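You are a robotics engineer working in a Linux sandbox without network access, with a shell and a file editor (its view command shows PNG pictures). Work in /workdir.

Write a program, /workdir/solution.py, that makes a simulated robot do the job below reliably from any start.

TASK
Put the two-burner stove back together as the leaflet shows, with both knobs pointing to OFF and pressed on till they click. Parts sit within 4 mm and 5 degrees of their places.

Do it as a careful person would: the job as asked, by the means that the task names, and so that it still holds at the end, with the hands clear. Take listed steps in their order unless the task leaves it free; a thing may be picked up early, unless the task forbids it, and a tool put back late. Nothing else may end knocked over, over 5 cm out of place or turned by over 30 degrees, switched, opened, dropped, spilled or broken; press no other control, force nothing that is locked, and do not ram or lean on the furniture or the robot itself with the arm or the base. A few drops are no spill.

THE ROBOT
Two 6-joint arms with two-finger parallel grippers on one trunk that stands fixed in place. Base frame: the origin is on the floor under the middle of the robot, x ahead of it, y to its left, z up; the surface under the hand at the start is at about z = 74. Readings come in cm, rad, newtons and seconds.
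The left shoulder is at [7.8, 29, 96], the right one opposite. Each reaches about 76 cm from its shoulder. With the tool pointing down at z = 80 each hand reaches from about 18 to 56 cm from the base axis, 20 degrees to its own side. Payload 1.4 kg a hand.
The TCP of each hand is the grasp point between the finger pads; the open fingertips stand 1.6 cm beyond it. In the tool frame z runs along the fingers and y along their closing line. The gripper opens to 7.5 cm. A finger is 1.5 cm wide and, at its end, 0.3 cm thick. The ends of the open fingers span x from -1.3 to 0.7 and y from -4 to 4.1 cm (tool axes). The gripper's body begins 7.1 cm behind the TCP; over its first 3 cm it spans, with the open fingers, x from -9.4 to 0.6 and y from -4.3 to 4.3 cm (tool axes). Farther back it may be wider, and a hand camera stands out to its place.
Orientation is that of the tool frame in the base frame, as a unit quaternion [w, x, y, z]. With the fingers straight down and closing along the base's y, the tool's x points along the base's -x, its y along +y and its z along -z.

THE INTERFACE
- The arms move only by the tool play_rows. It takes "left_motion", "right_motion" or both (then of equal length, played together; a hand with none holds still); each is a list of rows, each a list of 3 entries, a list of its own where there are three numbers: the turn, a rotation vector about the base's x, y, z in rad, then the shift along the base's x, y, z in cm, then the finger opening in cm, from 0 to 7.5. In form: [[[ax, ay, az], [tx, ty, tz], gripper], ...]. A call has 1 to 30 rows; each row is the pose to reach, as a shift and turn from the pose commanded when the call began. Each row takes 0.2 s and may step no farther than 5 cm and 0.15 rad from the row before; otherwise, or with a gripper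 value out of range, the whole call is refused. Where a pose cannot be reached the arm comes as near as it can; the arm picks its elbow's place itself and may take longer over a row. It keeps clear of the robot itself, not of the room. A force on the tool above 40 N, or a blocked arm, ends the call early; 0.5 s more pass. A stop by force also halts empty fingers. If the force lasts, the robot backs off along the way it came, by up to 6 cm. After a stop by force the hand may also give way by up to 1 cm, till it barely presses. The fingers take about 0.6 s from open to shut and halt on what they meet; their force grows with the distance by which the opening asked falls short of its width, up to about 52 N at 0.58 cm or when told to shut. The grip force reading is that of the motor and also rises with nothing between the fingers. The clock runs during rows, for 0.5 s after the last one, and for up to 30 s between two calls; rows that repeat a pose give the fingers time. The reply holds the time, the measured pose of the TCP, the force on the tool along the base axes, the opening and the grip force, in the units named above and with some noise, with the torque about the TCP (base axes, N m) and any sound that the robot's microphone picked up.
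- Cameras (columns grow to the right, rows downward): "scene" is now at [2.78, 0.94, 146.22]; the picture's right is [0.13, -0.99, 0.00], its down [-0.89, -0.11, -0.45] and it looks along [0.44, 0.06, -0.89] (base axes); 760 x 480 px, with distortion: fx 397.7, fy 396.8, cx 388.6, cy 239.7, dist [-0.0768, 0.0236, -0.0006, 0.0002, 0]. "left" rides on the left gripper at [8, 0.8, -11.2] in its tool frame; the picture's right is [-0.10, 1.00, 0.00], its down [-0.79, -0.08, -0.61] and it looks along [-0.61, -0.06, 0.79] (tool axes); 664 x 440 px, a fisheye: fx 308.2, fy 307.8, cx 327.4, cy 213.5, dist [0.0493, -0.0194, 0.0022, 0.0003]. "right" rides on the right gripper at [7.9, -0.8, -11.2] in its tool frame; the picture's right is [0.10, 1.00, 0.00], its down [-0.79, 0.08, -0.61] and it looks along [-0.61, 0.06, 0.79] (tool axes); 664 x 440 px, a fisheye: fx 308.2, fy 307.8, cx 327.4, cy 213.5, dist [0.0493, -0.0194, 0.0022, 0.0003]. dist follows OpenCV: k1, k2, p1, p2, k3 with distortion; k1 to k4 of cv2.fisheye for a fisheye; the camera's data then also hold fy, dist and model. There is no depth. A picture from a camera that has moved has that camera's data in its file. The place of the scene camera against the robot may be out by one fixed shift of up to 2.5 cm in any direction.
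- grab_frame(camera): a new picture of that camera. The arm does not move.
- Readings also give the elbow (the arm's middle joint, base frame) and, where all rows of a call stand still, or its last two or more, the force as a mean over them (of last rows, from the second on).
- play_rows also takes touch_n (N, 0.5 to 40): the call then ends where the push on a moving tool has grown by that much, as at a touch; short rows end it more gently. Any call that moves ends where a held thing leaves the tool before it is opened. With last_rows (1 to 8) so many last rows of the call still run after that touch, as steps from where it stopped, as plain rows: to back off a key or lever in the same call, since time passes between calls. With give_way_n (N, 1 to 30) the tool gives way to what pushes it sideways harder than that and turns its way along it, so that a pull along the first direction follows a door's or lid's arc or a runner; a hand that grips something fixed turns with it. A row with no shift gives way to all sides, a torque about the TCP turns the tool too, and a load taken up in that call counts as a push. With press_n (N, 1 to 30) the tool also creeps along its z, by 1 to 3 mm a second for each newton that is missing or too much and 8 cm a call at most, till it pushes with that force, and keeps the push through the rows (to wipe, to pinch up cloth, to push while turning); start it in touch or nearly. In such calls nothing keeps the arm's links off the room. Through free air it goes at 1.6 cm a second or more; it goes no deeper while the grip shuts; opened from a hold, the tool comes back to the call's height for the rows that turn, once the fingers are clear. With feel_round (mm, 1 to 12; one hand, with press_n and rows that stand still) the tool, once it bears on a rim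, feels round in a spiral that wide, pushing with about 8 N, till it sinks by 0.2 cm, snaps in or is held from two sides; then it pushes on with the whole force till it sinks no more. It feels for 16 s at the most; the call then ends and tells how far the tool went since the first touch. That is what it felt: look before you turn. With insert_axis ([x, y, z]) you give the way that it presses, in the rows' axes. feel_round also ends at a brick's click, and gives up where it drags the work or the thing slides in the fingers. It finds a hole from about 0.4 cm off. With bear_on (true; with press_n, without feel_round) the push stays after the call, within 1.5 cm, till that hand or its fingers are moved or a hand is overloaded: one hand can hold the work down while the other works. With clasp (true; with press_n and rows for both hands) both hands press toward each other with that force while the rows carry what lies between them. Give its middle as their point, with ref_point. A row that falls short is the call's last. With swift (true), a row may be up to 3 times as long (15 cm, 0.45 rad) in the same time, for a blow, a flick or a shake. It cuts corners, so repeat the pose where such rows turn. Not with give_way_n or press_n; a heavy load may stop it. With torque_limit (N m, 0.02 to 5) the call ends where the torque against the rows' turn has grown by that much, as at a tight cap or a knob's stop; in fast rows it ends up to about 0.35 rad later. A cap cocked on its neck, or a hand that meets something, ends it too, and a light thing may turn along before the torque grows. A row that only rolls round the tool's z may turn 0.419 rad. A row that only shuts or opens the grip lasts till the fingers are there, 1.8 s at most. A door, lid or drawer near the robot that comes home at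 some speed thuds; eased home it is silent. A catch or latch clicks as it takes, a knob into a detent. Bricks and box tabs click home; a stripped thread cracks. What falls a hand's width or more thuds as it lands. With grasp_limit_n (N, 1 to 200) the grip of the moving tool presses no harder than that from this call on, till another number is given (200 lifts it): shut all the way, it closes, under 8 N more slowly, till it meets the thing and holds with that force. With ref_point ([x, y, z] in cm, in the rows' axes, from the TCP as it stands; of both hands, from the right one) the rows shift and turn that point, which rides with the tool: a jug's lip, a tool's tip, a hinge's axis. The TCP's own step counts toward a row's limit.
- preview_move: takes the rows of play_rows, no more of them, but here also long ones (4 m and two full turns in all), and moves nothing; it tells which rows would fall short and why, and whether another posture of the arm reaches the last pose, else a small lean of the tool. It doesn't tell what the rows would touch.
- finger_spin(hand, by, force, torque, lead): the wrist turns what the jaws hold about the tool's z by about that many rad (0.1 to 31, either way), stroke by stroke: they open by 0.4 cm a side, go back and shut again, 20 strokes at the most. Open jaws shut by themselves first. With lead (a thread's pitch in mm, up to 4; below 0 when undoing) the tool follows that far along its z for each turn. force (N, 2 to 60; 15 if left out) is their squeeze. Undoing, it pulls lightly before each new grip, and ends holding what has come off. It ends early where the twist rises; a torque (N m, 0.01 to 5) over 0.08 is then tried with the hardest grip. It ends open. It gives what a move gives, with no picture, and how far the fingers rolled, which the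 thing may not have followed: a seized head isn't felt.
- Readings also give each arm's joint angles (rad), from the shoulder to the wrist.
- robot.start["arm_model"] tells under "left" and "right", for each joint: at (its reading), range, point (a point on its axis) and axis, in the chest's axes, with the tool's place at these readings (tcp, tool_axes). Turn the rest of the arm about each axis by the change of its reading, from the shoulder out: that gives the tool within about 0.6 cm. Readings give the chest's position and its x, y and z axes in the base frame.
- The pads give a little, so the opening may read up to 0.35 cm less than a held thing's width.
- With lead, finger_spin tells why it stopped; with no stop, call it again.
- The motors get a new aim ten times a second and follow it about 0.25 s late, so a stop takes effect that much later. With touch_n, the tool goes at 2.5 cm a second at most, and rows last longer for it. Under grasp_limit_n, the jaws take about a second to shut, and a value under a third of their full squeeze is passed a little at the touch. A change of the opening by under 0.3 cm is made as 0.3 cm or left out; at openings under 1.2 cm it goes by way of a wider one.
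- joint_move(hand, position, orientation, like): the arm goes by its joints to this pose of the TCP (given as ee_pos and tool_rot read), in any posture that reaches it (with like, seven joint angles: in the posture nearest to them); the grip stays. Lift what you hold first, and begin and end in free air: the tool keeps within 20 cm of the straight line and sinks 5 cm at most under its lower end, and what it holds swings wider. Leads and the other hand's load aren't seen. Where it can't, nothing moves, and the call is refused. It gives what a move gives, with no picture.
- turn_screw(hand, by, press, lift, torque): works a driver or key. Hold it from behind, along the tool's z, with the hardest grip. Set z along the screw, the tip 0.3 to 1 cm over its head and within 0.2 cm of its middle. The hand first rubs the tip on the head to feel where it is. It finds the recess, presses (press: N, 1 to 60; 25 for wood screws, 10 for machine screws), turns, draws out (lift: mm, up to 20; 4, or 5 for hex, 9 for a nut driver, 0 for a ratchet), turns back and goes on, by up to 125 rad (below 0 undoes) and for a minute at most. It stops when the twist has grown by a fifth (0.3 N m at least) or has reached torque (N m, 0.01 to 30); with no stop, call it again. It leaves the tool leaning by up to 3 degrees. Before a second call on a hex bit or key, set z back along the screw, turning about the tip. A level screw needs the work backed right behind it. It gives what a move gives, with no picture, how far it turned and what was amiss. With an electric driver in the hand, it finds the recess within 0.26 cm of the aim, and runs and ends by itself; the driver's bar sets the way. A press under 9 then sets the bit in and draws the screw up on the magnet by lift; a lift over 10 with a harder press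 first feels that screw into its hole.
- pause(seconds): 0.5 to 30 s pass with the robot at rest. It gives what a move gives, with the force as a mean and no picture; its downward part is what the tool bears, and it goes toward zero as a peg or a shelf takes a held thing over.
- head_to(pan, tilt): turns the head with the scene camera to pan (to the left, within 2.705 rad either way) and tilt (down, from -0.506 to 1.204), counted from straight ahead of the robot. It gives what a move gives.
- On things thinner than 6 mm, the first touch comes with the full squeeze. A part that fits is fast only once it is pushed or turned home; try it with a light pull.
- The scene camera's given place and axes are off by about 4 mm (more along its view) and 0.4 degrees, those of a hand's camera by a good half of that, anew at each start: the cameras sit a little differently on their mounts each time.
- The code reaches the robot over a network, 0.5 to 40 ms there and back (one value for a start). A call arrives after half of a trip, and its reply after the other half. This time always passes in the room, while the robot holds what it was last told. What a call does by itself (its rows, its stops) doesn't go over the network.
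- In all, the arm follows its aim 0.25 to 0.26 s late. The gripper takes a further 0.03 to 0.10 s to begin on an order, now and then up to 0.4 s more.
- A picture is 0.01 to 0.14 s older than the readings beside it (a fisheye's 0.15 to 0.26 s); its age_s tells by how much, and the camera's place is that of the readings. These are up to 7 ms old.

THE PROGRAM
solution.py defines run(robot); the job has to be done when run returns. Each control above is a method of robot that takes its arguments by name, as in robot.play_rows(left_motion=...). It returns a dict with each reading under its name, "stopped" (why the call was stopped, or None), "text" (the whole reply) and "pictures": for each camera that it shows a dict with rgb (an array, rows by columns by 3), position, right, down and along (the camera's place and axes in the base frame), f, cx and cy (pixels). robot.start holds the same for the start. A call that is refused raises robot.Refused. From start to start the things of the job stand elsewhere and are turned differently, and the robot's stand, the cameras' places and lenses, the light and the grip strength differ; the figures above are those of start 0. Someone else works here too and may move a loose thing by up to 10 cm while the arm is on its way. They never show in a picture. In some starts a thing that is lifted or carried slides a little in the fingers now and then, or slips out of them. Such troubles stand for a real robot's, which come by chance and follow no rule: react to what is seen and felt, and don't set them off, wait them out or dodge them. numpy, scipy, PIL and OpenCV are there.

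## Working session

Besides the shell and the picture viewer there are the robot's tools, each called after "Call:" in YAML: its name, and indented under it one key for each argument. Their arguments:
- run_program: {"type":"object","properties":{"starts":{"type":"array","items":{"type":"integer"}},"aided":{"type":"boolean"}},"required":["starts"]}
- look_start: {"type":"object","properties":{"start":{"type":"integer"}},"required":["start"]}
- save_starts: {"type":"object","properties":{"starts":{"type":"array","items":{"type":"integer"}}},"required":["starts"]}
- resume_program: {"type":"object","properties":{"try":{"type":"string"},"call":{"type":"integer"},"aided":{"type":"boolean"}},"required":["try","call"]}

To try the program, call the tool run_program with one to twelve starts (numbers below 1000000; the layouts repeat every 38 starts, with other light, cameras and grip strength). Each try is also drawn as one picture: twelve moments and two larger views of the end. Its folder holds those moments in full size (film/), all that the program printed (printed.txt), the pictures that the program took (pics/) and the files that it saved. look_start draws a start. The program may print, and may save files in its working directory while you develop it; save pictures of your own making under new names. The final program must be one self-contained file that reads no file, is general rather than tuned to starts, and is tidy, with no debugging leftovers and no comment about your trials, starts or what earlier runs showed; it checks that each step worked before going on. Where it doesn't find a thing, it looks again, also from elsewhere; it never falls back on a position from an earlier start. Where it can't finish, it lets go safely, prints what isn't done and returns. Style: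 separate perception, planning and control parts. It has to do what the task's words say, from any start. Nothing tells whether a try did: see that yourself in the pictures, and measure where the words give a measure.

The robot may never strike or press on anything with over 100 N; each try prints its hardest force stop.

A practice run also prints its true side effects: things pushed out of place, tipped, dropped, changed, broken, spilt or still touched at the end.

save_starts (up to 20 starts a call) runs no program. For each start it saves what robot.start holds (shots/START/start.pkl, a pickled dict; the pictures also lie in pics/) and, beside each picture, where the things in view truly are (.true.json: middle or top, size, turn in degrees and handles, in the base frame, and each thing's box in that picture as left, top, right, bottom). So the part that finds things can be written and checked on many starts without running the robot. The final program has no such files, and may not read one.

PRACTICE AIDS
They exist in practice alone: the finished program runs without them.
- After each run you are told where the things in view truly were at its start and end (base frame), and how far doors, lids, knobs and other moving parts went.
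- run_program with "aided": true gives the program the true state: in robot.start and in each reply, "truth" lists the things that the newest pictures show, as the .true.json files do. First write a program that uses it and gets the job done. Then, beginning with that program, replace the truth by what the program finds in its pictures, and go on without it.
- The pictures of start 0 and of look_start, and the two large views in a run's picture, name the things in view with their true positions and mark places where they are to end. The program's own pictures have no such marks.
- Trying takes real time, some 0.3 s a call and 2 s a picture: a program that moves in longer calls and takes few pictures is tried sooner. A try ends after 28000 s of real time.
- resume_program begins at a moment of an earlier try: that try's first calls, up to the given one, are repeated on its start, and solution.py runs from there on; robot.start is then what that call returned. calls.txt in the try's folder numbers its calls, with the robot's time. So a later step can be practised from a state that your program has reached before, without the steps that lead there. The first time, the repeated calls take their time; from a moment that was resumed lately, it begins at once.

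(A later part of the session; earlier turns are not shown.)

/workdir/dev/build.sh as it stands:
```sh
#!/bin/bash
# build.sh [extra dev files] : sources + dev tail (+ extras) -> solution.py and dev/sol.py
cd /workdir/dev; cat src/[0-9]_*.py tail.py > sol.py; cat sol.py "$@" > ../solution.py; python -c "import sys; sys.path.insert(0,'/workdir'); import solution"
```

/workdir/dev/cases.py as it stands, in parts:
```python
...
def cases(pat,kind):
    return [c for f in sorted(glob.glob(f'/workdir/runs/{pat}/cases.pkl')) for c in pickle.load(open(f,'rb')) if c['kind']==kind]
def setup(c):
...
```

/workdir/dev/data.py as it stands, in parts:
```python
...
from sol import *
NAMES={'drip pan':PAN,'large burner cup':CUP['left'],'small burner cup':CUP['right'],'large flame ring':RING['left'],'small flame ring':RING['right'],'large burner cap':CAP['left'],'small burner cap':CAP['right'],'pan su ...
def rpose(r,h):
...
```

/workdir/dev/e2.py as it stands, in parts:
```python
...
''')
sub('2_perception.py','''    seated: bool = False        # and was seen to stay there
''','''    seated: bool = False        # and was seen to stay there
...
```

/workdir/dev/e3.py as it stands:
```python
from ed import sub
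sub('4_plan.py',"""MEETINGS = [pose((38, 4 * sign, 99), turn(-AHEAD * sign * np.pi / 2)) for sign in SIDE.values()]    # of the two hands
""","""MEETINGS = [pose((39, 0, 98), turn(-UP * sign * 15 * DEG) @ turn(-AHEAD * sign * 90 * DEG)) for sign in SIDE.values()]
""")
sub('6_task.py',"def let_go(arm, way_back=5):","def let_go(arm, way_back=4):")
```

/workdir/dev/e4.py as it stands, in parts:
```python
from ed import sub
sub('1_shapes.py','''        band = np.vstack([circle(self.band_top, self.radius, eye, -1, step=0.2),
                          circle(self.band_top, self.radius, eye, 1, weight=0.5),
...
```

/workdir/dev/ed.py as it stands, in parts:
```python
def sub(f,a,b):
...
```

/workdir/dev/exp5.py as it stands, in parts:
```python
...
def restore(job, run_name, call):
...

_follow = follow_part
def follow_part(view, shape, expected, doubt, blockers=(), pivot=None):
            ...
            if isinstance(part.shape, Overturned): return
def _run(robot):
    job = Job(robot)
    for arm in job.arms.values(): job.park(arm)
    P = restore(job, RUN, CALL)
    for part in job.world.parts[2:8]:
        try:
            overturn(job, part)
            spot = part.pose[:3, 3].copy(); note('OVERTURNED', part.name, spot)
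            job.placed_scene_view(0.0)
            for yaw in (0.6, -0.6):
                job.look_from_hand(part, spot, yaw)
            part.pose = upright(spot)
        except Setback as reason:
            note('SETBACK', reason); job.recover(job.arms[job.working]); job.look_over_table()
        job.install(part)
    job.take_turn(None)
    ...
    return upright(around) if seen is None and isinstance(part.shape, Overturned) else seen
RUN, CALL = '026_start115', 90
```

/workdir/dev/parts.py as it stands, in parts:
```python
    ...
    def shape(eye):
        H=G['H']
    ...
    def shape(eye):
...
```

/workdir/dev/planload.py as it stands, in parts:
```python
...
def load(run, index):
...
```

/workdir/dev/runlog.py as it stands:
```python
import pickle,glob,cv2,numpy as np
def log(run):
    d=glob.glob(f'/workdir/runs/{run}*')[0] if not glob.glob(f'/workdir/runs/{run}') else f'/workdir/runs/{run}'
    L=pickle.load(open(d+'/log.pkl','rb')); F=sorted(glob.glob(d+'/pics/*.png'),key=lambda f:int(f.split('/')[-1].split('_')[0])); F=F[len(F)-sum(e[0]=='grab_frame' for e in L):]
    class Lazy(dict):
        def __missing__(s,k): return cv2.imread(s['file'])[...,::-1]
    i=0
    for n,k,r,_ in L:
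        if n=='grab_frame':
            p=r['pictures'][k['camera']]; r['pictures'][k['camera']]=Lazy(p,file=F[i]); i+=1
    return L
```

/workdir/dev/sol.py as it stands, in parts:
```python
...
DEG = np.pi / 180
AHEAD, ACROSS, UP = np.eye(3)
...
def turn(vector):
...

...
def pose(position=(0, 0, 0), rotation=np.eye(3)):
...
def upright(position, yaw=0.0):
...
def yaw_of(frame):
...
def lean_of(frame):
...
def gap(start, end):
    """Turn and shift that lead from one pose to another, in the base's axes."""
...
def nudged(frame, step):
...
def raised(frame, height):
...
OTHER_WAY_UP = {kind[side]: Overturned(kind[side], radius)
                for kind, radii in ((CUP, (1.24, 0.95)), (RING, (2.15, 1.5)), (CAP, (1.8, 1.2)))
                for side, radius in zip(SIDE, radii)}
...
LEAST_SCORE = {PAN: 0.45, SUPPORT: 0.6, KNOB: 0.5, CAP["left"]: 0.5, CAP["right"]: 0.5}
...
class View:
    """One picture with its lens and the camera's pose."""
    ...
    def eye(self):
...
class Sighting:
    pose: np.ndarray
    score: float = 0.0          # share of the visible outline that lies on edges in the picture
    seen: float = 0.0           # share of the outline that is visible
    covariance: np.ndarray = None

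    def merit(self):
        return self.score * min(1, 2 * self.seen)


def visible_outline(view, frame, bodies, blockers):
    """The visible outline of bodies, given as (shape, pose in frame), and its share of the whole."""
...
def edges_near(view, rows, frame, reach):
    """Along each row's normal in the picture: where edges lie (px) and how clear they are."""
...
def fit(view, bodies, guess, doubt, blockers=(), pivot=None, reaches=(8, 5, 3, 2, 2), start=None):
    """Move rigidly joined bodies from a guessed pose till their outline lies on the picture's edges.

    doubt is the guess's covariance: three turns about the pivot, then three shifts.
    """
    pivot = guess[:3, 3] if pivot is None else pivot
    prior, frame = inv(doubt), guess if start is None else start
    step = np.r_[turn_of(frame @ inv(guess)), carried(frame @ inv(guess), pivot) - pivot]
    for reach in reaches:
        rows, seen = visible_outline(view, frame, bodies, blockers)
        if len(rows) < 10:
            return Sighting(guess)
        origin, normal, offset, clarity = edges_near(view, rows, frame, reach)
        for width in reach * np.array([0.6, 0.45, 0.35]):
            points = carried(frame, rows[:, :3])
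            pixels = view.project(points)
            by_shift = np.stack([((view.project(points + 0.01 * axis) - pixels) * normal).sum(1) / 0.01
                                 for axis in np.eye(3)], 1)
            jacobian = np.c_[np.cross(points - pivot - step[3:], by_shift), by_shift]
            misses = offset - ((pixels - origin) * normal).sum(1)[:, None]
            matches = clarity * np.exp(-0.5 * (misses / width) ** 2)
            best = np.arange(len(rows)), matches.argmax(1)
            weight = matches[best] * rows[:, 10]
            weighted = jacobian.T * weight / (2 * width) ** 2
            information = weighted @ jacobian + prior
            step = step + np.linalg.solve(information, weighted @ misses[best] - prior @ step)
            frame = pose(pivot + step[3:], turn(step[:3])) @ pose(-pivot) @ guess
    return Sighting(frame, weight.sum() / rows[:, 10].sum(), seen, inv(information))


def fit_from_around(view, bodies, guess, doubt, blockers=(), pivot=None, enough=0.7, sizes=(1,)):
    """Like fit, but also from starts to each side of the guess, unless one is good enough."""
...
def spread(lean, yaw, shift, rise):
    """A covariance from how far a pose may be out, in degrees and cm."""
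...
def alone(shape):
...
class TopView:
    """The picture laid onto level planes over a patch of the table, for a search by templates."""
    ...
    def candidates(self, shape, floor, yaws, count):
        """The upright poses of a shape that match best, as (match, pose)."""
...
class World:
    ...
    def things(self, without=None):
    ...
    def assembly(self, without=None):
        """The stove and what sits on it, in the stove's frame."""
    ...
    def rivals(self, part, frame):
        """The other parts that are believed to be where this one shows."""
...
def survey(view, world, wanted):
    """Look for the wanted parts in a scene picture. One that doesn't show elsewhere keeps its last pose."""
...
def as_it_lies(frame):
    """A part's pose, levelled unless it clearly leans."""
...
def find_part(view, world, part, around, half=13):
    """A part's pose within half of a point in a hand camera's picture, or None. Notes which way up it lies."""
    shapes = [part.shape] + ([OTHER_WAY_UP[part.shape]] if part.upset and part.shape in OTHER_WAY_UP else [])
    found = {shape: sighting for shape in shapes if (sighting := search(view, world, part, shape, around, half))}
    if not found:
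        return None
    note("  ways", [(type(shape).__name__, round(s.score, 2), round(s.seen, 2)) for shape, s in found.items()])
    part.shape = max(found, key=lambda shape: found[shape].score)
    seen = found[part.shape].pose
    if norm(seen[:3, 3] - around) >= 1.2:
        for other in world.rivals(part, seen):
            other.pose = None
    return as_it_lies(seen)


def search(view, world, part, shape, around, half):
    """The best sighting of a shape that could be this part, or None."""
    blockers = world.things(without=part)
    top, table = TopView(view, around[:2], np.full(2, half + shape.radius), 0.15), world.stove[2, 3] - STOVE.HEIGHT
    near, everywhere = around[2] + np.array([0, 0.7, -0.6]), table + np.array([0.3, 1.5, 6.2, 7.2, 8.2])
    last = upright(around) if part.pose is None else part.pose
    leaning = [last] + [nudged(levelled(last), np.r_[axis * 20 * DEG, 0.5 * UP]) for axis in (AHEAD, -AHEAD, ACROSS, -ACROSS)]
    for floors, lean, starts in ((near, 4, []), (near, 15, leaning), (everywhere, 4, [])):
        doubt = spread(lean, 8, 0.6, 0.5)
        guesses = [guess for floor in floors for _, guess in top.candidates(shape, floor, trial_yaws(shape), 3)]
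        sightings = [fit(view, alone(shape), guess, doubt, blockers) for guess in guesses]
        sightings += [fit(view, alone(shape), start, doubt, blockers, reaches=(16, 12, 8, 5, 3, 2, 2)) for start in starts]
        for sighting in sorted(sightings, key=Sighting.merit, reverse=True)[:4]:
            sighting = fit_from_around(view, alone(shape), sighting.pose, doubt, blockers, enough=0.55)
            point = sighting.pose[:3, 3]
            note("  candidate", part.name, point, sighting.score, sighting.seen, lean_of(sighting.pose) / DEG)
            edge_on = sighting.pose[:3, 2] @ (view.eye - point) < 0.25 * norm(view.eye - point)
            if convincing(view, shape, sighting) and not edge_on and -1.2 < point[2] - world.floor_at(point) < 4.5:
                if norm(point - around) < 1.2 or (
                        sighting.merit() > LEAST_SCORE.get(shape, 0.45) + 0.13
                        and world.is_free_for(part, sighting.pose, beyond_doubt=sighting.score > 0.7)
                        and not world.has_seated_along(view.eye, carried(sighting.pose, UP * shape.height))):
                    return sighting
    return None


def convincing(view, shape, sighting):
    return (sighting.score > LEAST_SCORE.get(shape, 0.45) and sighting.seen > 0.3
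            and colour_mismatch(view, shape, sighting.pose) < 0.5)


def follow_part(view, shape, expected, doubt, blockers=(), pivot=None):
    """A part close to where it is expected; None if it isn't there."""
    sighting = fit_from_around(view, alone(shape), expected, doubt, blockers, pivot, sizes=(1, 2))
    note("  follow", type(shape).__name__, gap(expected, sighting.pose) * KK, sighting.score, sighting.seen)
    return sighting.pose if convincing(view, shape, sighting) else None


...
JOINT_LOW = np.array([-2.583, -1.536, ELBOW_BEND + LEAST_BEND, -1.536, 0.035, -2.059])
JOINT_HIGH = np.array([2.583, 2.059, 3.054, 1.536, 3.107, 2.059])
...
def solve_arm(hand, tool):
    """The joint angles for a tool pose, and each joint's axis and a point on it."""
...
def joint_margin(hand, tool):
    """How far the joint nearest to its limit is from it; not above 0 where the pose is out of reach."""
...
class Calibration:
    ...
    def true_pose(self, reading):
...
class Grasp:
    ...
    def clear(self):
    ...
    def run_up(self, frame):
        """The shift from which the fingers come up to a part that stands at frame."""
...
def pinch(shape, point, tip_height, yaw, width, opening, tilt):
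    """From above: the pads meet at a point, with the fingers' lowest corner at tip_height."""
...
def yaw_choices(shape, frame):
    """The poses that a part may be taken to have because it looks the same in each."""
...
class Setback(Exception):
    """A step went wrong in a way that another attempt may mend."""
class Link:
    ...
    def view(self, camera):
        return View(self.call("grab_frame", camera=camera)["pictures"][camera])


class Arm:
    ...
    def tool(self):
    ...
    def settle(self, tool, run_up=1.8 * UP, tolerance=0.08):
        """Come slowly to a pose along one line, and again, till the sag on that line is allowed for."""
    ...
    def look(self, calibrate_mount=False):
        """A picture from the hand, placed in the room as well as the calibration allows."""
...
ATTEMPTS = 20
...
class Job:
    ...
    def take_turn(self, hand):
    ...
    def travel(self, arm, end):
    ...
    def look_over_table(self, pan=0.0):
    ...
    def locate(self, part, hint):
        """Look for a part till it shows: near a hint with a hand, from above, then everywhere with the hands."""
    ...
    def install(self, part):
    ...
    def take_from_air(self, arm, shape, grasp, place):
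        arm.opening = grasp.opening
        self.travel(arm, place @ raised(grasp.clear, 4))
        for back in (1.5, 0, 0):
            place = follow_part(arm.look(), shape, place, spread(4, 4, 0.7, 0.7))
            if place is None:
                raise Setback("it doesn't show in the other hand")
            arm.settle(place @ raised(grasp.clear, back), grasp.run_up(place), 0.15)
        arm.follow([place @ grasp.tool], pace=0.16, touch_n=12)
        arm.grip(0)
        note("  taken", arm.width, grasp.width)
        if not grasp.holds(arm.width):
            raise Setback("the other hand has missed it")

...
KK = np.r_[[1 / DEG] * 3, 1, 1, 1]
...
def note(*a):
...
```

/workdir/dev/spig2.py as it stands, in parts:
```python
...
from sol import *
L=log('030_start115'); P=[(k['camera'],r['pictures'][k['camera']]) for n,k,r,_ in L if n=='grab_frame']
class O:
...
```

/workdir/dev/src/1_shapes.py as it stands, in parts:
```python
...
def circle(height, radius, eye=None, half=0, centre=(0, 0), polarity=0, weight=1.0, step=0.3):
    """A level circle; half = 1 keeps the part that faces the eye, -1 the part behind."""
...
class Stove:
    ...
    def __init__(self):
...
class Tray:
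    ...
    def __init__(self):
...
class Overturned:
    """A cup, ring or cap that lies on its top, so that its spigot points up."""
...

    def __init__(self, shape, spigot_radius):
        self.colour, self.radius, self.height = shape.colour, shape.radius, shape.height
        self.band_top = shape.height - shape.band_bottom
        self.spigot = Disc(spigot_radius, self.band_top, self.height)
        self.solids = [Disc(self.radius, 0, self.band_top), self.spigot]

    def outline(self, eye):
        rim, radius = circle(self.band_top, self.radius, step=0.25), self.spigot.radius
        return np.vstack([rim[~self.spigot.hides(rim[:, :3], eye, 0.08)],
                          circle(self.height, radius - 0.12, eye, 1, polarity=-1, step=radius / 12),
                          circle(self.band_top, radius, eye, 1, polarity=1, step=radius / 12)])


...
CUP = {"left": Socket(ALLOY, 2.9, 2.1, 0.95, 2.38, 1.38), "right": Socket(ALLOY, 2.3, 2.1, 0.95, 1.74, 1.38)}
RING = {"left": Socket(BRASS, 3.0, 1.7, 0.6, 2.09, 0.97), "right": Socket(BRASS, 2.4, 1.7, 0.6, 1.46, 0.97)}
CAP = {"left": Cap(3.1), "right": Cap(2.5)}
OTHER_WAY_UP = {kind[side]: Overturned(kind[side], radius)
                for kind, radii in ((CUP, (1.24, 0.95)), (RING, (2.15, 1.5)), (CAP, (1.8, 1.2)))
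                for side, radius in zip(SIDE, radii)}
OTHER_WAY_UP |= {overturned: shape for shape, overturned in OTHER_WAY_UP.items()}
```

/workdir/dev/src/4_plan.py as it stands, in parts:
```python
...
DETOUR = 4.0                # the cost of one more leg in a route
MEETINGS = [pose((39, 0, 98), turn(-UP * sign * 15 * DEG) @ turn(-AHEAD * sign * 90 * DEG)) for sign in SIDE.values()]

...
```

View /tmp/a.png

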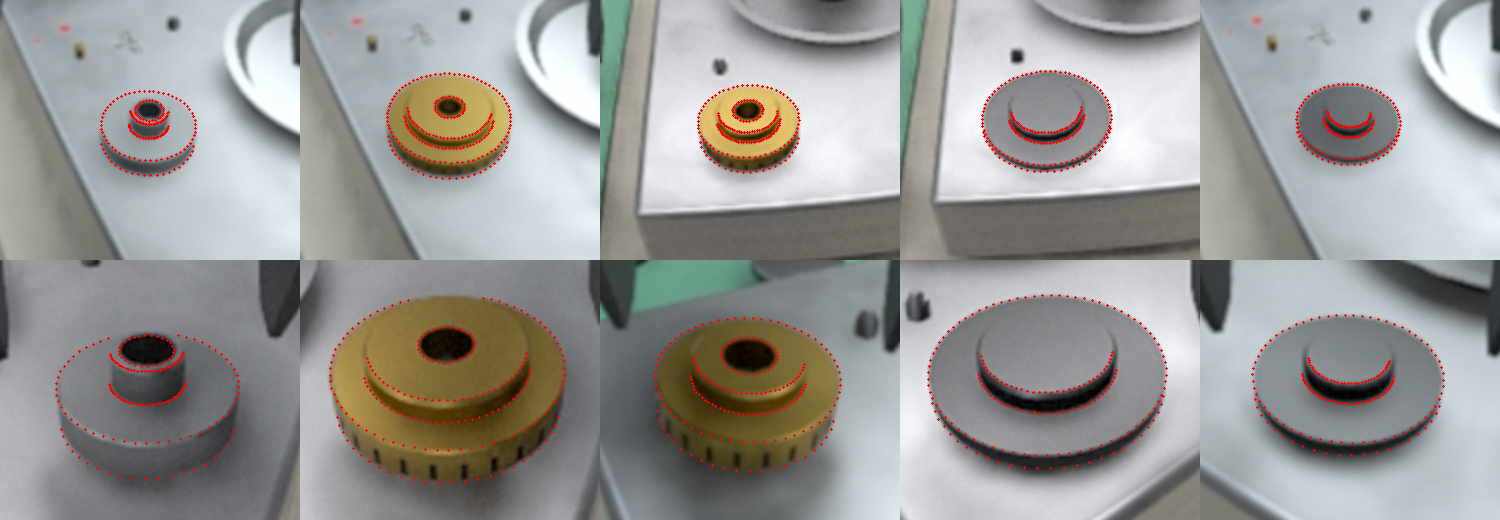

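```bash
cd /workdir/dev; cat > e5.py <<'EOF'
from ed import sub
sub('1_shapes.py','''    def __init__(self, shape, spigot_radius):
        self.colour, self.radius, self.height = shape.colour, shape.radius, shape.height
        self.band_top = shape.height - shape.band_bottom
''','''    def __init__(self, shape, spigot_radius, spigot_length):
        self.colour, self.radius, self.height = shape.colour, shape.radius, shape.height
        self.band_top, self.bored = shape.height - spigot_length, isinstance(shape, Socket)
''')
sub('1_shapes.py','''                          circle(self.height, radius - 0.12, eye, 1, polarity=-1, step=radius / 12),
                          circle(self.band_top, radius, eye, 1, polarity=1, step=radius / 12)])
''','''                          circle(self.band_bottom, self.radius, eye, 1, weight=0.3),
                          circle(self.height, radius - 0.11, eye, 1, polarity=-1, step=radius / 12),
                          circle(self.band_top, radius, eye, 1, polarity=1, step=radius / 12)]
                         + [circle(self.height, 0.7, polarity=1, step=0.15)] * self.bored)
''')
sub('1_shapes.py','''OTHER_WAY_UP = {kind[side]: Overturned(kind[side], radius)
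                for kind, radii in ((CUP, (1.24, 0.95)), (RING, (2.15, 1.5)), (CAP, (1.8, 1.2)))
''','''OTHER_WAY_UP = {kind[side]: Overturned(kind[side], radius, length)
                for kind, radii, length in ((CUP, (1.24, 0.95), 0.95), (RING, (2.15, 1.5), 0.6), (CAP, (1.8, 1.2), 0.56))
''')
EOF
PYTHONPATH=. python e5.py; ./build.sh exp5.py; cat cases.py; ls ../runs/*/cases.pkl | wc -l; cat findtest.py
```

```text
import pickle,glob,cv2
from data import *
def cases(pat,kind):
    return [c for f in sorted(glob.glob(f'/workdir/runs/{pat}/cases.pkl')) for c in pickle.load(open(f,'rb')) if c['kind']==kind]
def setup(c):
    rgb=cv2.imread(c['picture']['file'])[...,::-1]; v=View(dict(c['picture'],rgb=rgb)); v.rgb=rgb
    if c['hand']!='scene':
        v.camera=inv(c['tool'])@c['camera']
        for h in Fingers(c['width']).hulls(): v.leave_out(h)
    v.camera=c['camera']; w=World(c['stove'],[(eval(s),p) for s,p in c['fixtures']])
    for p in w.parts: p.pose,p.seated=c['parts'][p.name]
    return v,w,{p.name:p for p in w.parts}
def true_pose(c,shape,near):
    """truth of the nearest thing of this shape, moved into the program's frame by the stove"""
    s0=pickle.load(open(f"/workdir/runs/{c['run']}/log.pkl",'rb')) if False else None
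    if c['run'] not in _ST: _ST[c['run']]=next(t for n,k,r,_ in log(c['run']) for t in r.get('truth') or [] if t['name']=='two-burner stove')
    st=tpose(_ST[c['run']]); off=c['stove'][:3,3]-st[:3,3]
    o=[(np.array(t['centre'])-UP*shape.height/2+off,t) for t in c['truth'] or [] if NAMES.get(t['name']) is shape]
    return min(o,key=lambda a:norm(a[0]-near)) if o else (np.full(3,np.nan),{})
_ST={}
23
import sys,time
from cases import *
import sol
sol.note=lambda *a:None
for c in cases(sys.argv[1],'find'):
    if len(sys.argv)>2 and c['pic']<int(sys.argv[2]): continue
    v,w,P=setup(c); p=P[c['name']]; t=time.time()
    r=find_part(v,w,p,*c['args']); tp,tt=true_pose(c,p.shape,c['args'][0])
    f=lambda r:'None' if r is None else f"{r[:3,3]-tp} {lean_of(r)/DEG:.0f}"
    if (r is None)!=(c['result'] is None) or r is not None and norm(r-c['result'])>0.02 or len(sys.argv)>3: print(c['run'],c['pic'],c['name'],'tilt',tt.get('tilt'),'old',f(c['result']),'new',f(r),f'{time.time()-t:.1f}s',flush=True)
```

```bash
cd /workdir/dev; cat > waytest.py <<'EOF'
import sys,time
from cases import *
import sol
from runlog import log
sol.note=lambda *a:None
def crescent(v,shape,frame,blockers):
    rows,_=visible_outline(v,frame,alone(shape),blockers); rows=rows[rows[:,9]!=0]
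    if len(rows)<5: return -1
    _,_,off,cl=edges_near(v,rows,frame,2)
    return (cl*np.exp(-0.5*(off/1.0)**2)).max(1).mean()
def both(v,w,p,around):
    up=p.shape; ov=OTHER_WAY_UP[up]
    a,b=(search(v,w,p,s,around,13) for s in (up,ov))
    f=lambda s:'  None   ' if s is None else f'{s.score:.2f} {norm((s.pose[:3,3]-around)[:2]):4.1f}'
    return f'up {f(a)} over {f(b)} '+('' if b is None else f'cres {crescent(v,ov,b.pose,w.things(p)):.2f} lean {lean_of(b.pose)/DEG:.0f}')
if sys.argv[1]=='over':
    from planload import load
    pl,_=load('026_start115',(90,)); w=pl.world; PP={p.name:p for p in w.parts}
    for p in w.parts[2:]: p.pose=None
    sets=[('030_start115','small burner cup',[29,31,32,33,34],(33.2,-16,80.6)),('030_start115','large flame ring',[57,59,60,61,62],(33.5,-16,80.6)),('030_start115','small flame ring',[85,87,88,89,90],(32.8,14,80.6)),
      ('030_start115','large burner cap',[116,118,119,120,121,126,127,128],(32.8,14,80.6)),('030_start115','small burner cap',[142,144,145,146,147],(33.4,-16,80.6)),('028_start115','large burner cap',[2,3],(33.2,-37,74.9))]
    for run,name,pics,pos in sets:
        P=[r['pictures'][k['camera']] for n,k,r,_ in log(run) if n=='grab_frame']
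        for i in pics:
            v=View(P[i]); p=PP[name]; ov=OTHER_WAY_UP[p.shape]; pos=np.array(pos,float)
            top=TopView(v,pos[:2],np.full(2,5),0.15)
            s=max((fit(v,alone(ov),g,spread(6,1,0.6,0.8)) for f in (0,0.7,-0.6) for _,g in top.candidates(ov,pos[2]+f,[0],2)),key=lambda s:s.score)
            v.camera=upright(pos,yaw_of(s.pose))@inv(s.pose)@v.camera
            print(name,i,both(v,w,p,pos),flush=True)
else:
    C=[c for c in cases(sys.argv[1],'find') if c['result'] is not None and c['name'].split()[-1] in('cup','ring','cap')]
    for c in C[int(sys.argv[2])::int(sys.argv[3])]:
        v,w,P=setup(c); p=P[c['name']]; tp,tt=true_pose(c,p.shape,c['args'][0])
        print(c['run'],c['pic'],c['name'],'tilt',tt.get('tilt'),both(v,w,p,c['args'][0]),flush=True)
EOF
(timeout 500 python waytest.py '*' 0 3 > /tmp/w_up.txt 2>&1 &); timeout 500 python waytest.py over; sleep 200; cat /tmp/w_up.txt
```

```text
small burner cup 29 up 0.54  0.2 over 0.80  0.1 cres 0.91 lean 1
small burner cup 31 up   None    over 0.61  0.5 cres 0.74 lean 2
small burner cup 32 up   None    over 0.65  0.4 cres 0.76 lean 2
small burner cup 33 up   None    over 0.64  0.0 cres 0.76 lean 0
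small burner cup 34 up   None    over 0.60  0.1 cres 0.70 lean 0
large flame ring 57 up 0.57  0.1 over 0.85  0.1 cres 0.92 lean 1
large flame ring 59 up 0.59  0.2 over 0.87  0.1 cres 0.92 lean 0
large flame ring 60 up 0.59  0.3 over 0.86  0.1 cres 0.93 lean 0
large flame ring 61 up 0.53  0.2 over 0.75  0.0 cres 0.81 lean 0
large flame ring 62 up 0.54  0.2 over 0.68  0.0 cres 0.74 lean 0
small flame ring 85 up 0.55  0.1 over 0.84  0.0 cres 0.96 lean 0
small flame ring 87 up 0.61  0.3 over 0.89  0.1 cres 0.95 lean 0
small flame ring 88 up 0.60  0.3 over 0.84  0.0 cres 0.91 lean 0
small flame ring 89 up 0.70  0.1 over 0.69  0.1 cres 0.74 lean 1
small flame ring 90 up 0.71  0.0 over 0.63  0.0 cres 0.68 lean 0
large burner cap 116 up 0.94  0.0 over 0.81  0.0 cres 0.93 lean 0
large burner cap 118 up 0.90  0.0 over 0.87  0.1 cres 0.94 lean 0
large burner cap 119 up 0.88  0.1 over 0.80  0.1 cres 0.87 lean 0
large burner cap 120 up 0.92  0.0 over 0.89  0.0 cres 0.94 lean 0
large burner cap 121 up 0.93  0.0 over 0.90  0.0 cres 0.92 lean 0
large burner cap 126 up 0.86  0.0 over 0.69  0.0 cres 0.66 lean 0
large burner cap 127 up 0.92  0.1 over 0.78  0.0 cres 0.88 lean 0
large burner cap 128 up 0.91  0.0 over 0.83  0.0 cres 0.85 lean 0
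small burner cap 142 up 0.91  0.0 over 0.79  0.0 cres 0.89 lean 0
small burner cap 144 up 0.96  0.2 over 0.80  0.1 cres 0.87 lean 0
small burner cap 145 up 0.96  0.2 over 0.83  0.1 cres 0.89 lean 0
small burner cap 146 up 0.90  0.1 over 0.87  0.0 cres 0.93 lean 0
small burner cap 147 up 0.91  0.1 over 0.86  0.0 cres 0.89 lean 0
large burner cap 2 up 0.58  0.0 over 0.72  0.0 cres 0.90 lean 0
large burner cap 3 up 0.58  0.0 over 0.69  0.0 cres 0.84 lean 0
Traceback (most recent call last):
  File "/workdir/dev/waytest.py", line 33, in <module>
    v,w,P=setup(c); p=P[c['name']]; tp,tt=true_pose(c,p.shape,c['args'][0])
                                                              ~^^^^^^^^
KeyError: 'args'
```

```bash
cd /workdir/dev; sed -i "s/if c\['result'\] is not None and c\['name'\]/if 'args' in c and c.get('result') is not None and c['name']/" waytest.py; (timeout 560 python waytest.py '*' 0 4 > /tmp/w_up0.txt 2>&1 &); timeout 560 python waytest.py '*' 1 4 > /tmp/w_up1.txt 2>&1;  cat /tmp/w_up?.txt | grep -v 'over   None' ; cat /tmp/w_up?.txt | wc -l
```

```text
016_start10 42 large flame ring tilt 0 up 0.75  0.2 over 0.54  0.3 cres 0.44 lean 2
016_start11 71 large burner cap tilt 0 up 0.87  0.0 over 0.52  0.1 cres 0.02 lean 3
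016_start14 66 large burner cap tilt 0 up 0.87  0.1 over 0.52  0.1 cres 0.02 lean 3
016_start16 82 small burner cap tilt 0 up 0.86  0.1 over 0.45  0.2 cres 0.01 lean 5
016_start3 58 large burner cap tilt 0 up 0.84  0.2 over 0.46  0.2 cres 0.06 lean 1
016_start4 60 small flame ring tilt 4 up 0.76  0.3 over 0.45  0.3 cres 0.34 lean 7
019_start22 54 small flame ring tilt 0 up 0.80  0.2 over 0.57  0.3 cres 0.42 lean 3
019_start25 76 small burner cap tilt 0 up 0.85  0.1 over 0.47  0.1 cres 0.03 lean 4
022_start41 56 large burner cap tilt 0 up 0.81  0.2 over 0.46  0.2 cres 0.04 lean 1
024_start45 79 small burner cup tilt 180 up 0.68  0.1 over 0.47  0.1 cres 0.45 lean 3
024_start45 83 small burner cup tilt 180 up 0.68  0.0 over 0.46  0.2 cres 0.45 lean 3
024_start94 62 large flame ring tilt 24 up 0.91  0.2 over 0.57  0.0 cres 0.32 lean 16
016_start11 51 large flame ring tilt 0 up 0.80  0.5 over 0.50  0.5 cres 0.38 lean 1
016_start11 72 large burner cap tilt 0 up 0.88  0.1 over 0.51  0.1 cres 0.05 lean 4
016_start14 54 small flame ring tilt 0 up 0.79  0.3 over 0.46  0.6 cres 0.36 lean 0
016_start14 67 large burner cap tilt 0 up 0.88  0.0 over 0.53  0.0 cres 0.10 lean 4
016_start16 61 small flame ring tilt 0 up 0.87  0.4 over 0.50  0.3 cres 0.36 lean 3
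019_start22 33 large burner cup tilt 0 up 0.81  0.1 over 0.46  1.0 cres 0.38 lean 25
019_start22 61 large burner cap tilt 0 up 0.71  0.5 over 0.46  0.1 cres 0.01 lean 1
019_start25 48 large flame ring tilt 0 up 0.87  0.2 over 0.55  0.2 cres 0.42 lean 1
80
```

```bash
cd /workdir/dev; cat > e6.py <<'EOF'
from ed import sub
sub('2_perception.py','''    covariance: np.ndarray = None

    def merit''','''    covariance: np.ndarray = None
    shading: float = 0.0        # the score of those edges alone whose darker side is known

    def merit''')
sub('2_perception.py','''    return Sighting(frame, weight.sum() / rows[:, 10].sum(), seen, inv(information))
''','''    shaded = rows[:, 9] != 0
    return Sighting(frame, weight.sum() / rows[:, 10].sum(), seen, inv(information), weight[shaded].sum() / max(shaded.sum(), 1))
''')
sub('2_perception.py','''    shapes = [part.shape] + ([OTHER_WAY_UP[part.shape]] if part.upset and part.shape in OTHER_WAY_UP else [])
    found = {shape: sighting for shape in shapes if (sighting := search(view, world, part, shape, around, half))}
    if not found:
        return None
    note("  ways", [(type(shape).__name__, round(s.score, 2), round(s.seen, 2)) for shape, s in found.items()])
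    part.shape = max(found, key=lambda shape: found[shape].score)
    seen = found[part.shape].pose
    if norm(seen[:3, 3] - around) >= 1.2:
        for other in world.rivals(part, seen):
            other.pose = None
    return as_it_lies(seen)


def search(view, world, part, shape, around, half):
    """The best sighting of a shape that could be this part, or None."""
''','''    shapes = {part.shape, OTHER_WAY_UP.get(part.shape, part.shape)} if part.upset else {part.shape}
    for shape in sorted(shapes, key=lambda shape: not isinstance(shape, Overturned)):
        if (seen := search(view, world, part, shape, around, half)) is not None:
            part.shape = shape
            for other in world.rivals(part, seen) if norm(seen[:3, 3] - around) >= 1.2 else []:
                other.pose = None
            return as_it_lies(seen)
    return None


def search(view, world, part, shape, around, half):
    """The pose in which a shape shows that could be this part, or None."""
''')
sub('2_perception.py','''                    return sighting
''','''                    return sighting.pose
''')
sub('2_perception.py','''            note("  candidate", part.name, point, sighting.score, sighting.seen, lean_of(sighting.pose) / DEG)''','''            note("  candidate", part.name, type(shape).__name__, point, sighting.score, sighting.seen, lean_of(sighting.pose) / DEG, sighting.shading)''')
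sub('2_perception.py','''    return (sighting.score > LEAST_SCORE.get(shape, 0.45) and sighting.seen > 0.3
''','''    return (sighting.score > LEAST_SCORE.get(shape, 0.45) and sighting.seen > 0.3
            and (sighting.shading > 0.5 or not isinstance(shape, Overturned))
''')
sub('6_task.py','''        self.travel(arm, place @ raised(grasp.clear, 4))
        for back in (1.5, 0, 0):
            place = follow_part(arm.look(), shape, place, spread(4, 4, 0.7, 0.7))
            if place is None:
                raise Setback("it doesn't show in the other hand")
            arm.settle(place @ raised(grasp.clear, back), grasp.run_up(place), 0.15)
''','''        self.travel(arm, place @ raised(grasp.clear, 3))
        for back in (1, 0, 0):
            sighting = fit_from_around(arm.look(), alone(shape), place, spread(3, 3, 0.6, 0.6))
            note("  offered", gap(place, sighting.pose) * KK, sighting.score)
            if sighting.score > 0.35:
                place = pose(sighting.pose[:3, 3], place[:3, :3])
            arm.settle(place @ raised(grasp.clear, back), grasp.run_up(place), 0.15)
''')
EOF
PYTHONPATH=. python e6.py; ./build.sh; python - <<'EOF'
s=open('waytest.py').read()
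i,j=s.index('def crescent'),s.index("if sys.argv[1]=='over'")
s=s[:i]+'''N=[]
sol.note=lambda *a:N.append(a)
def both(v,w,p,around):
    up=p.shape; p.upset=True; N.clear(); t=time.time(); r=find_part(v,w,p,around); got=type(p.shape).__name__; p.shape=up
    sh=max([n[-1] for n in N if n[0]=='  candidate' and n[2]=='Overturned' and n[4]>0.45 and n[5]>0.3],default=0)
    return f'{None if r is None else got} shading {sh:.2f} {time.time()-t:.0f}s'
'''+s[j:]
open('waytest.py','w').write(s)
EOF
cat > t4.py <<'EOF'
from planload import *
from sol import *
import sol
from runlog import log
P=[r['pictures'][k['camera']] for n,k,r,_ in log('030_start115') if n=='grab_frame']
names=['small burner cup','large flame ring','small flame ring','large burner cap','small burner cap']
sol.note=lambda *a:print(*a) if a[1]==name else None
for i,name in zip((30,58,86,117,143),names):
    pl,_=load('026_start115',(90,)); w=pl.world
    for p in w.parts:
        if p.name==name: p.pose=None; break
        p.seated=True; p.pose=w.stove@p.seat
    v=View(P[i]); st=fit(v,w.assembly(),w.stove,spread(0.4,0.4,0.5,0.5)); v.camera=w.stove@inv(st.pose)@v.camera
    print(name); survey(v,w,[p for p in w.parts if not p.seated])
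EOF
(timeout 560 python waytest.py '*' 2 4 > /tmp/w_up0.txt 2>&1 &); python t4.py; python waytest.py over; sleep 150; cat /tmp/w_up0.txt | grep -v 'shading 0.00'; wc -l /tmp/w_up0.txt
```

```text
small burner cup
survey small burner cup [ 32.55 -15.83] 0.10441755358580362 [ 0.1 -1.  -1.  -1. ]
large flame ring
survey large flame ring [ 33.12 -16.01] 0.16780751940857508 [ 0.17  0.06 -1.   -1.  ]
small flame ring
survey small flame ring [32.43 13.9 ] 0.17693097283882553 [ 0.18 -1.   -1.   -1.  ]
large burner cap
survey large burner cap [32.55 13.91] 0.41187436340246597 [ 0.41 -1.   -1.   -1.  ]
small burner cap
survey small burner cap [ 33.31 -15.87] 0.4087582706361135 [ 0.41  0.02 -0.   -1.  ]
small burner cup 29 Overturned shading 0.88 0s
small burner cup 31 Overturned shading 0.68 0s
small burner cup 32 Overturned shading 0.69 0s
small burner cup 33 Overturned shading 0.69 0s
small burner cup 34 Overturned shading 0.64 0s
large flame ring 57 Overturned shading 0.89 0s
large flame ring 59 Overturned shading 0.89 0s
large flame ring 60 Overturned shading 0.90 0s
large flame ring 61 Overturned shading 0.78 0s
large flame ring 62 Overturned shading 0.70 0s
small flame ring 85 Overturned shading 0.94 0s
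small flame ring 87 Overturned shading 0.93 0s
small flame ring 88 Overturned shading 0.88 0s
small flame ring 89 Overturned shading 0.71 0s
small flame ring 90 Overturned shading 0.65 0s
large burner cap 116 Overturned shading 0.91 0s
large burner cap 118 Overturned shading 0.91 0s
large burner cap 119 Overturned shading 0.82 0s
large burner cap 120 Overturned shading 0.91 0s
large burner cap 121 Overturned shading 0.88 0s
large burner cap 126 Overturned shading 0.62 0s
large burner cap 127 Overturned shading 0.85 0s
large burner cap 128 Overturned shading 0.81 0s
small burner cap 142 Overturned shading 0.86 0s
small burner cap 144 Overturned shading 0.83 0s
small burner cap 145 Overturned shading 0.84 0s
small burner cap 146 Overturned shading 0.89 0s
small burner cap 147 Overturned shading 0.83 0s
large burner cap 2 Overturned shading 0.84 0s
large burner cap 3 Overturned shading 0.76 0s
016_start10 28 large burner cup tilt 0 Socket shading 0.04 6s
016_start11 34 large burner cup tilt 0 Socket shading 0.22 9s
016_start11 59 small flame ring tilt 0 Socket shading 0.34 9s
016_start14 55 small flame ring tilt 0 Socket shading 0.33 5s
016_start15 50 large flame ring tilt 0 Socket shading 0.22 6s
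016_start15 75 small burner cap tilt 0 Cap shading 0.03 4s
016_start3 25 large burner cup tilt 0 Socket shading 0.25 6s
016_start3 44 large flame ring tilt 2 Socket shading 0.38 3s
016_start4 75 small burner cap tilt 0 Cap shading 0.62 6s
016_start4 99 small burner cap tilt 0 Cap shading 0.06 8s
019_start22 27 large burner cup tilt 0 Socket shading 0.51 9s
019_start22 70 small burner cap tilt 0 Cap shading 0.76 8s
019_start25 36 small burner cup tilt 0 Socket shading 0.61 7s
022_start41 42 large flame ring tilt 2 Socket shading 0.35 6s
022_start41 67 small burner cap tilt 15 Cap shading 0.36 3s
32 /tmp/w_up0.txt
```

```bash
cd /workdir/dev; cat > e7.py <<'EOF'
from ed import sub
sub('2_perception.py','''    for shape in sorted(shapes, key=lambda shape: not isinstance(shape, Overturned)):
        if (seen := search(view, world, part, shape, around, half)) is not None:
            part.shape = shape
            for other in world.rivals(part, seen) if norm(seen[:3, 3] - around) >= 1.2 else []:
                other.pose = None
            return as_it_lies(seen)
    return None
''','''    found = {shape: seen for shape in shapes if (seen := search(view, world, part, shape, around, half)) is not None}
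    if not found:
        return None
    part.shape = min(found, key=lambda shape: norm(found[shape][:3, 3] - around) - 2 * isinstance(shape, Overturned))
    seen = found[part.shape]
    if norm(seen[:3, 3] - around) > 1.2:
        for other in world.rivals(part, seen):
            other.pose = None
    return as_it_lies(seen)
''')
EOF
PYTHONPATH=. python e7.py; ./build.sh; cat > t2.py <<'EOF'
import sol as m, numpy as np
from itertools import product
from sol import *
PERT=[np.r_[s*a*4*DEG,0,0,0] for a in np.eye(3) for s in (1,-1)]
def cost(hand,tool):
    a=solve_arm(hand,tool)[0]; room=np.minimum(a-JOINT_LOW,JOINT_HIGH-a)
    if room.min()<0.14: return 30
    return 0.25*a[5]**2+((np.maximum(0.5-room,0)/0.3)**2).sum()
def rob(hand,tool): return min(joint_margin(hand,nudged(tool@pose(-b*UP),p)) for p in PERT for b in (0,4))
sh=CAP['left']; FL=pose(UP*1.2,turn(AHEAD*np.pi))
gs=[pinch(sh,(0,0,0.4),0.15,0,6.2,7.5,t*DEG) for t in (15,21,32,48)]
tk=pinch(sh,(0,0,0.7),-0.1,0,6.2,7.5,0)
res=[]
for x,y,z,h,p in product((36,39,42),(-3,0,3),(98,101),(-10,-15,-20,-25),(-8,0,8)):
    F=pose((x,y,z),turn(UP*h*DEG)@turn(AHEAD*(p-90)*DEG))   # z axis toward +y (left giver)
    cs=[]
    for g in gs:
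        c,ch=min(((cost('left',ch@g.tool),ch) for ch in yaw_choices(sh,F)),key=lambda o:o[0])
        t=min((ch@upright((0,0,0),s*np.pi/2)@FL@tk.tool for s in (1,-1)),key=lambda t:cost('right',t))
        cs.append((rob('left',ch@g.tool),rob('right',t)))
    res.append((-round(np.min(cs[1:]),2),x,y,z,h,p,np.round(cs,2).tolist()))
res.sort()
for r in res[:12]: print(r)
print([r for r in res if r[1:6]==(39,0,98,-15,0)])
EOF
python t2.py
```

```text
(np.float64(-0.27), 36, 0, 101, -10, 0, [[0.03, 0.29], [0.27, 0.28], [0.32, 0.28], [0.27, 0.28]])
(np.float64(-0.22), 36, 0, 101, -15, 0, [[-0.04, 0.33], [0.22, 0.31], [0.34, 0.31], [0.32, 0.31]])
(np.float64(-0.22), 36, 3, 101, -10, 0, [[0.12, 0.32], [0.22, 0.32], [0.34, 0.32], [0.24, 0.32]])
(np.float64(-0.21), 39, 3, 101, -10, 0, [[-0.05, 0.34], [0.21, 0.34], [0.34, 0.34], [0.34, 0.34]])
(np.float64(-0.2), 39, 3, 98, -10, 0, [[0.11, 0.2], [0.21, 0.2], [0.34, 0.2], [0.28, 0.2]])
(np.float64(-0.2), 42, -3, 101, -15, 0, [[0.15, 0.31], [0.2, 0.31], [0.2, 0.31], [0.36, 0.3]])
(np.float64(-0.2), 42, 3, 98, -10, 0, [[0.1, 0.24], [0.2, 0.24], [0.35, 0.24], [0.37, 0.24]])
(np.float64(-0.19), 42, -3, 101, -10, 0, [[0.2, 0.25], [0.21, 0.25], [0.19, 0.25], [0.33, 0.24]])
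(np.float64(-0.19), 42, 0, 98, -15, 0, [[0.09, 0.21], [0.19, 0.21], [0.35, 0.21], [0.37, 0.21]])
(np.float64(-0.19), 42, 0, 98, -10, 0, [[0.02, 0.19], [0.28, 0.19], [0.33, 0.19], [0.35, 0.19]])
(np.float64(-0.17), 39, 0, 98, -15, 0, [[0.1, 0.17], [0.2, 0.17], [0.35, 0.17], [0.37, 0.17]])
(np.float64(-0.17), 39, 3, 101, -15, 0, [[-0.18, 0.18], [0.17, 0.23], [0.31, 0.23], [0.39, 0.35]])
[(np.float64(-0.17), 39, 0, 98, -15, 0, [[0.1, 0.17], [0.2, 0.17], [0.35, 0.17], [0.37, 0.17]])]
```

```bash
cd /workdir/dev; cat > e8.py <<'EOF'
from ed import sub
sub('4_plan.py',"""MEETINGS = [pose((39, 0, 98), turn(-UP * sign * 15 * DEG) @""","""MEETINGS = [pose((38, 0, 100), turn(-UP * sign * 12 * DEG) @""")
EOF
PYTHONPATH=. python e8.py; python upto.py 024_start45 272; python - <<'EOF'
import pickle
for s in pickle.load(open('/workdir/runs/024_start45/plans.pkl','rb')): print(s['call'],s['name'],s['parts'][s['name']][0][:3,3])
EOF
sed -n 270,280p ../runs/024_start45/calls.txt; grep -n "" ../runs/024_start45/calls.txt | sed -n 1,2p
```

```text
KeyboardInterrupt('stop at 272')
29 left drip pan [36.19444227 63.71714711 75.47015802]
60 right drip pan [ 37.20816045 -36.17604852  75.47015802]
89 large burner cup [ 58.64383051 -23.25168344  75.47015802]
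115 large burner cup [30.56750665 -0.39798338 81.20953637]
145 small burner cup [60.01036007 40.60349249 75.47015802]
148 small burner cup [60.31195489 40.87952197 74.75571506]
247 small burner cup [59.88398562 40.85884853 75.08381491]
257 small burner cup [60.04290227 44.51240667 75.03543696]
270 528.7 s grab_frame
271 532.9 s play_rows
272 533.9 s play_rows
273 534.8 s play_rows
274 535.9 s play_rows
275 542.4 s play_rows
276 543.3 s play_rows
277 544.3 s head_to
278 544.3 s grab_frame
279 561.7 s play_rows
280 562.7 s pause
1:1 3.6 s play_rows
2:2 7.7 s play_rows
```

```bash
cd /workdir/dev; python - <<'EOF'
s=open('exp5.py').read()
s=s[:s.index("_follow = follow_part")]
open('harness.py','w').write(s)
open('exp6.py','w').write('''
def _run(robot):
    job = Job(robot)
    P = restore(job, '024_start45', 257); part = P['small burner cup']
    part.pose, part.upset = None, True
    job.look_over_table()
    try:
        if part.pose is None: job.locate(part, np.array([54.0, 33.0, 88.0]))
        global ATTEMPTS; ATTEMPTS = 8
        job.install(part)
    finally: job.take_turn(None)
''')
EOF
./build.sh harness.py exp6.py
```

```text
(no output)
```

Call:
resume_program:
  try: "024_start45"
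  call: 277
  aided: true

```text
start 45: the program ran to its end; ended at 912 s after 133 calls; force stops 0; side effects: none; picture: runs/031_start45/film.png
truly, at the start (base frame, cm): two-burner stove middle [41.1, 11.6, 77.7], turned -89.0 degrees; drip pan middle [37.2, 63.7, 75.0], turned 10.0 degrees; large burner cup middle [59.6, -23.1, 75.4], turned 0.0 degrees; large flame ring middle [52.4, 44.1, 75.2], turned -90.0 degrees; large burner cap middle [43.2, -20.1, 75.0], turned -90.0 degrees; pan support middle [57.0, 59.8, 77.0], turned -90.0 degrees; drip pan middle [38.2, -36.0, 75.0], turned -90.0 degrees; small burner cup middle [60.9, 40.5, 75.4], turned -15.0 degrees; small flame ring middle [51.7, -18.6, 75.2], turned 134.0 degrees; small burner cap middle [42.5, 46.8, 75.0], turned -156.0 degrees; pan support middle [57.0, -35.8, 77.0], turned -90.0 degrees; stove knob middle [31.8, 46.2, 75.5], turned -136.0 degrees; stove knob middle [34.0, -23.1, 75.5], turned -103.0 degrees; blue stove tray middle [48.0, -30.5, 74.6], turned -90.0 degrees; green stove tray middle [48.0, 54.5, 74.6], turned -90.0 degrees
truly, at the end (base frame, cm): two-burner stove middle [41.1, 11.6, 77.7], turned -89.0 degrees; drip pan middle [43.2, 23.8, 80.8], turned -48.0 degrees; large burner cup middle [43.2, 23.6, 81.5], turned 31.0 degrees; large flame ring middle [52.4, 44.1, 75.2], turned -90.0 degrees; large burner cap middle [43.2, -20.1, 75.0], turned -90.0 degrees; pan support middle [57.0, 59.8, 77.0], turned -90.0 degrees; drip pan middle [43.7, -0.2, 80.8], turned -15.0 degrees; small burner cup middle [43.7, -0.4, 81.5], turned -110.0 degrees; small flame ring middle [51.7, -18.6, 75.2], turned 134.0 degrees; small burner cap middle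 [42.5, 46.8, 75.0], turned -156.0 degrees; pan support middle [57.0, -35.8, 77.0], turned -90.0 degrees; stove knob middle [31.8, 46.2, 75.5], turned -136.0 degrees; stove knob middle [34.0, -23.1, 75.5], turned -103.0 degrees; green stove tray middle [48.0, 54.5, 74.6], turned -90.0 degrees; blue stove tray middle [48.0, -30.5, 74.6], turned -90.0 degrees
```

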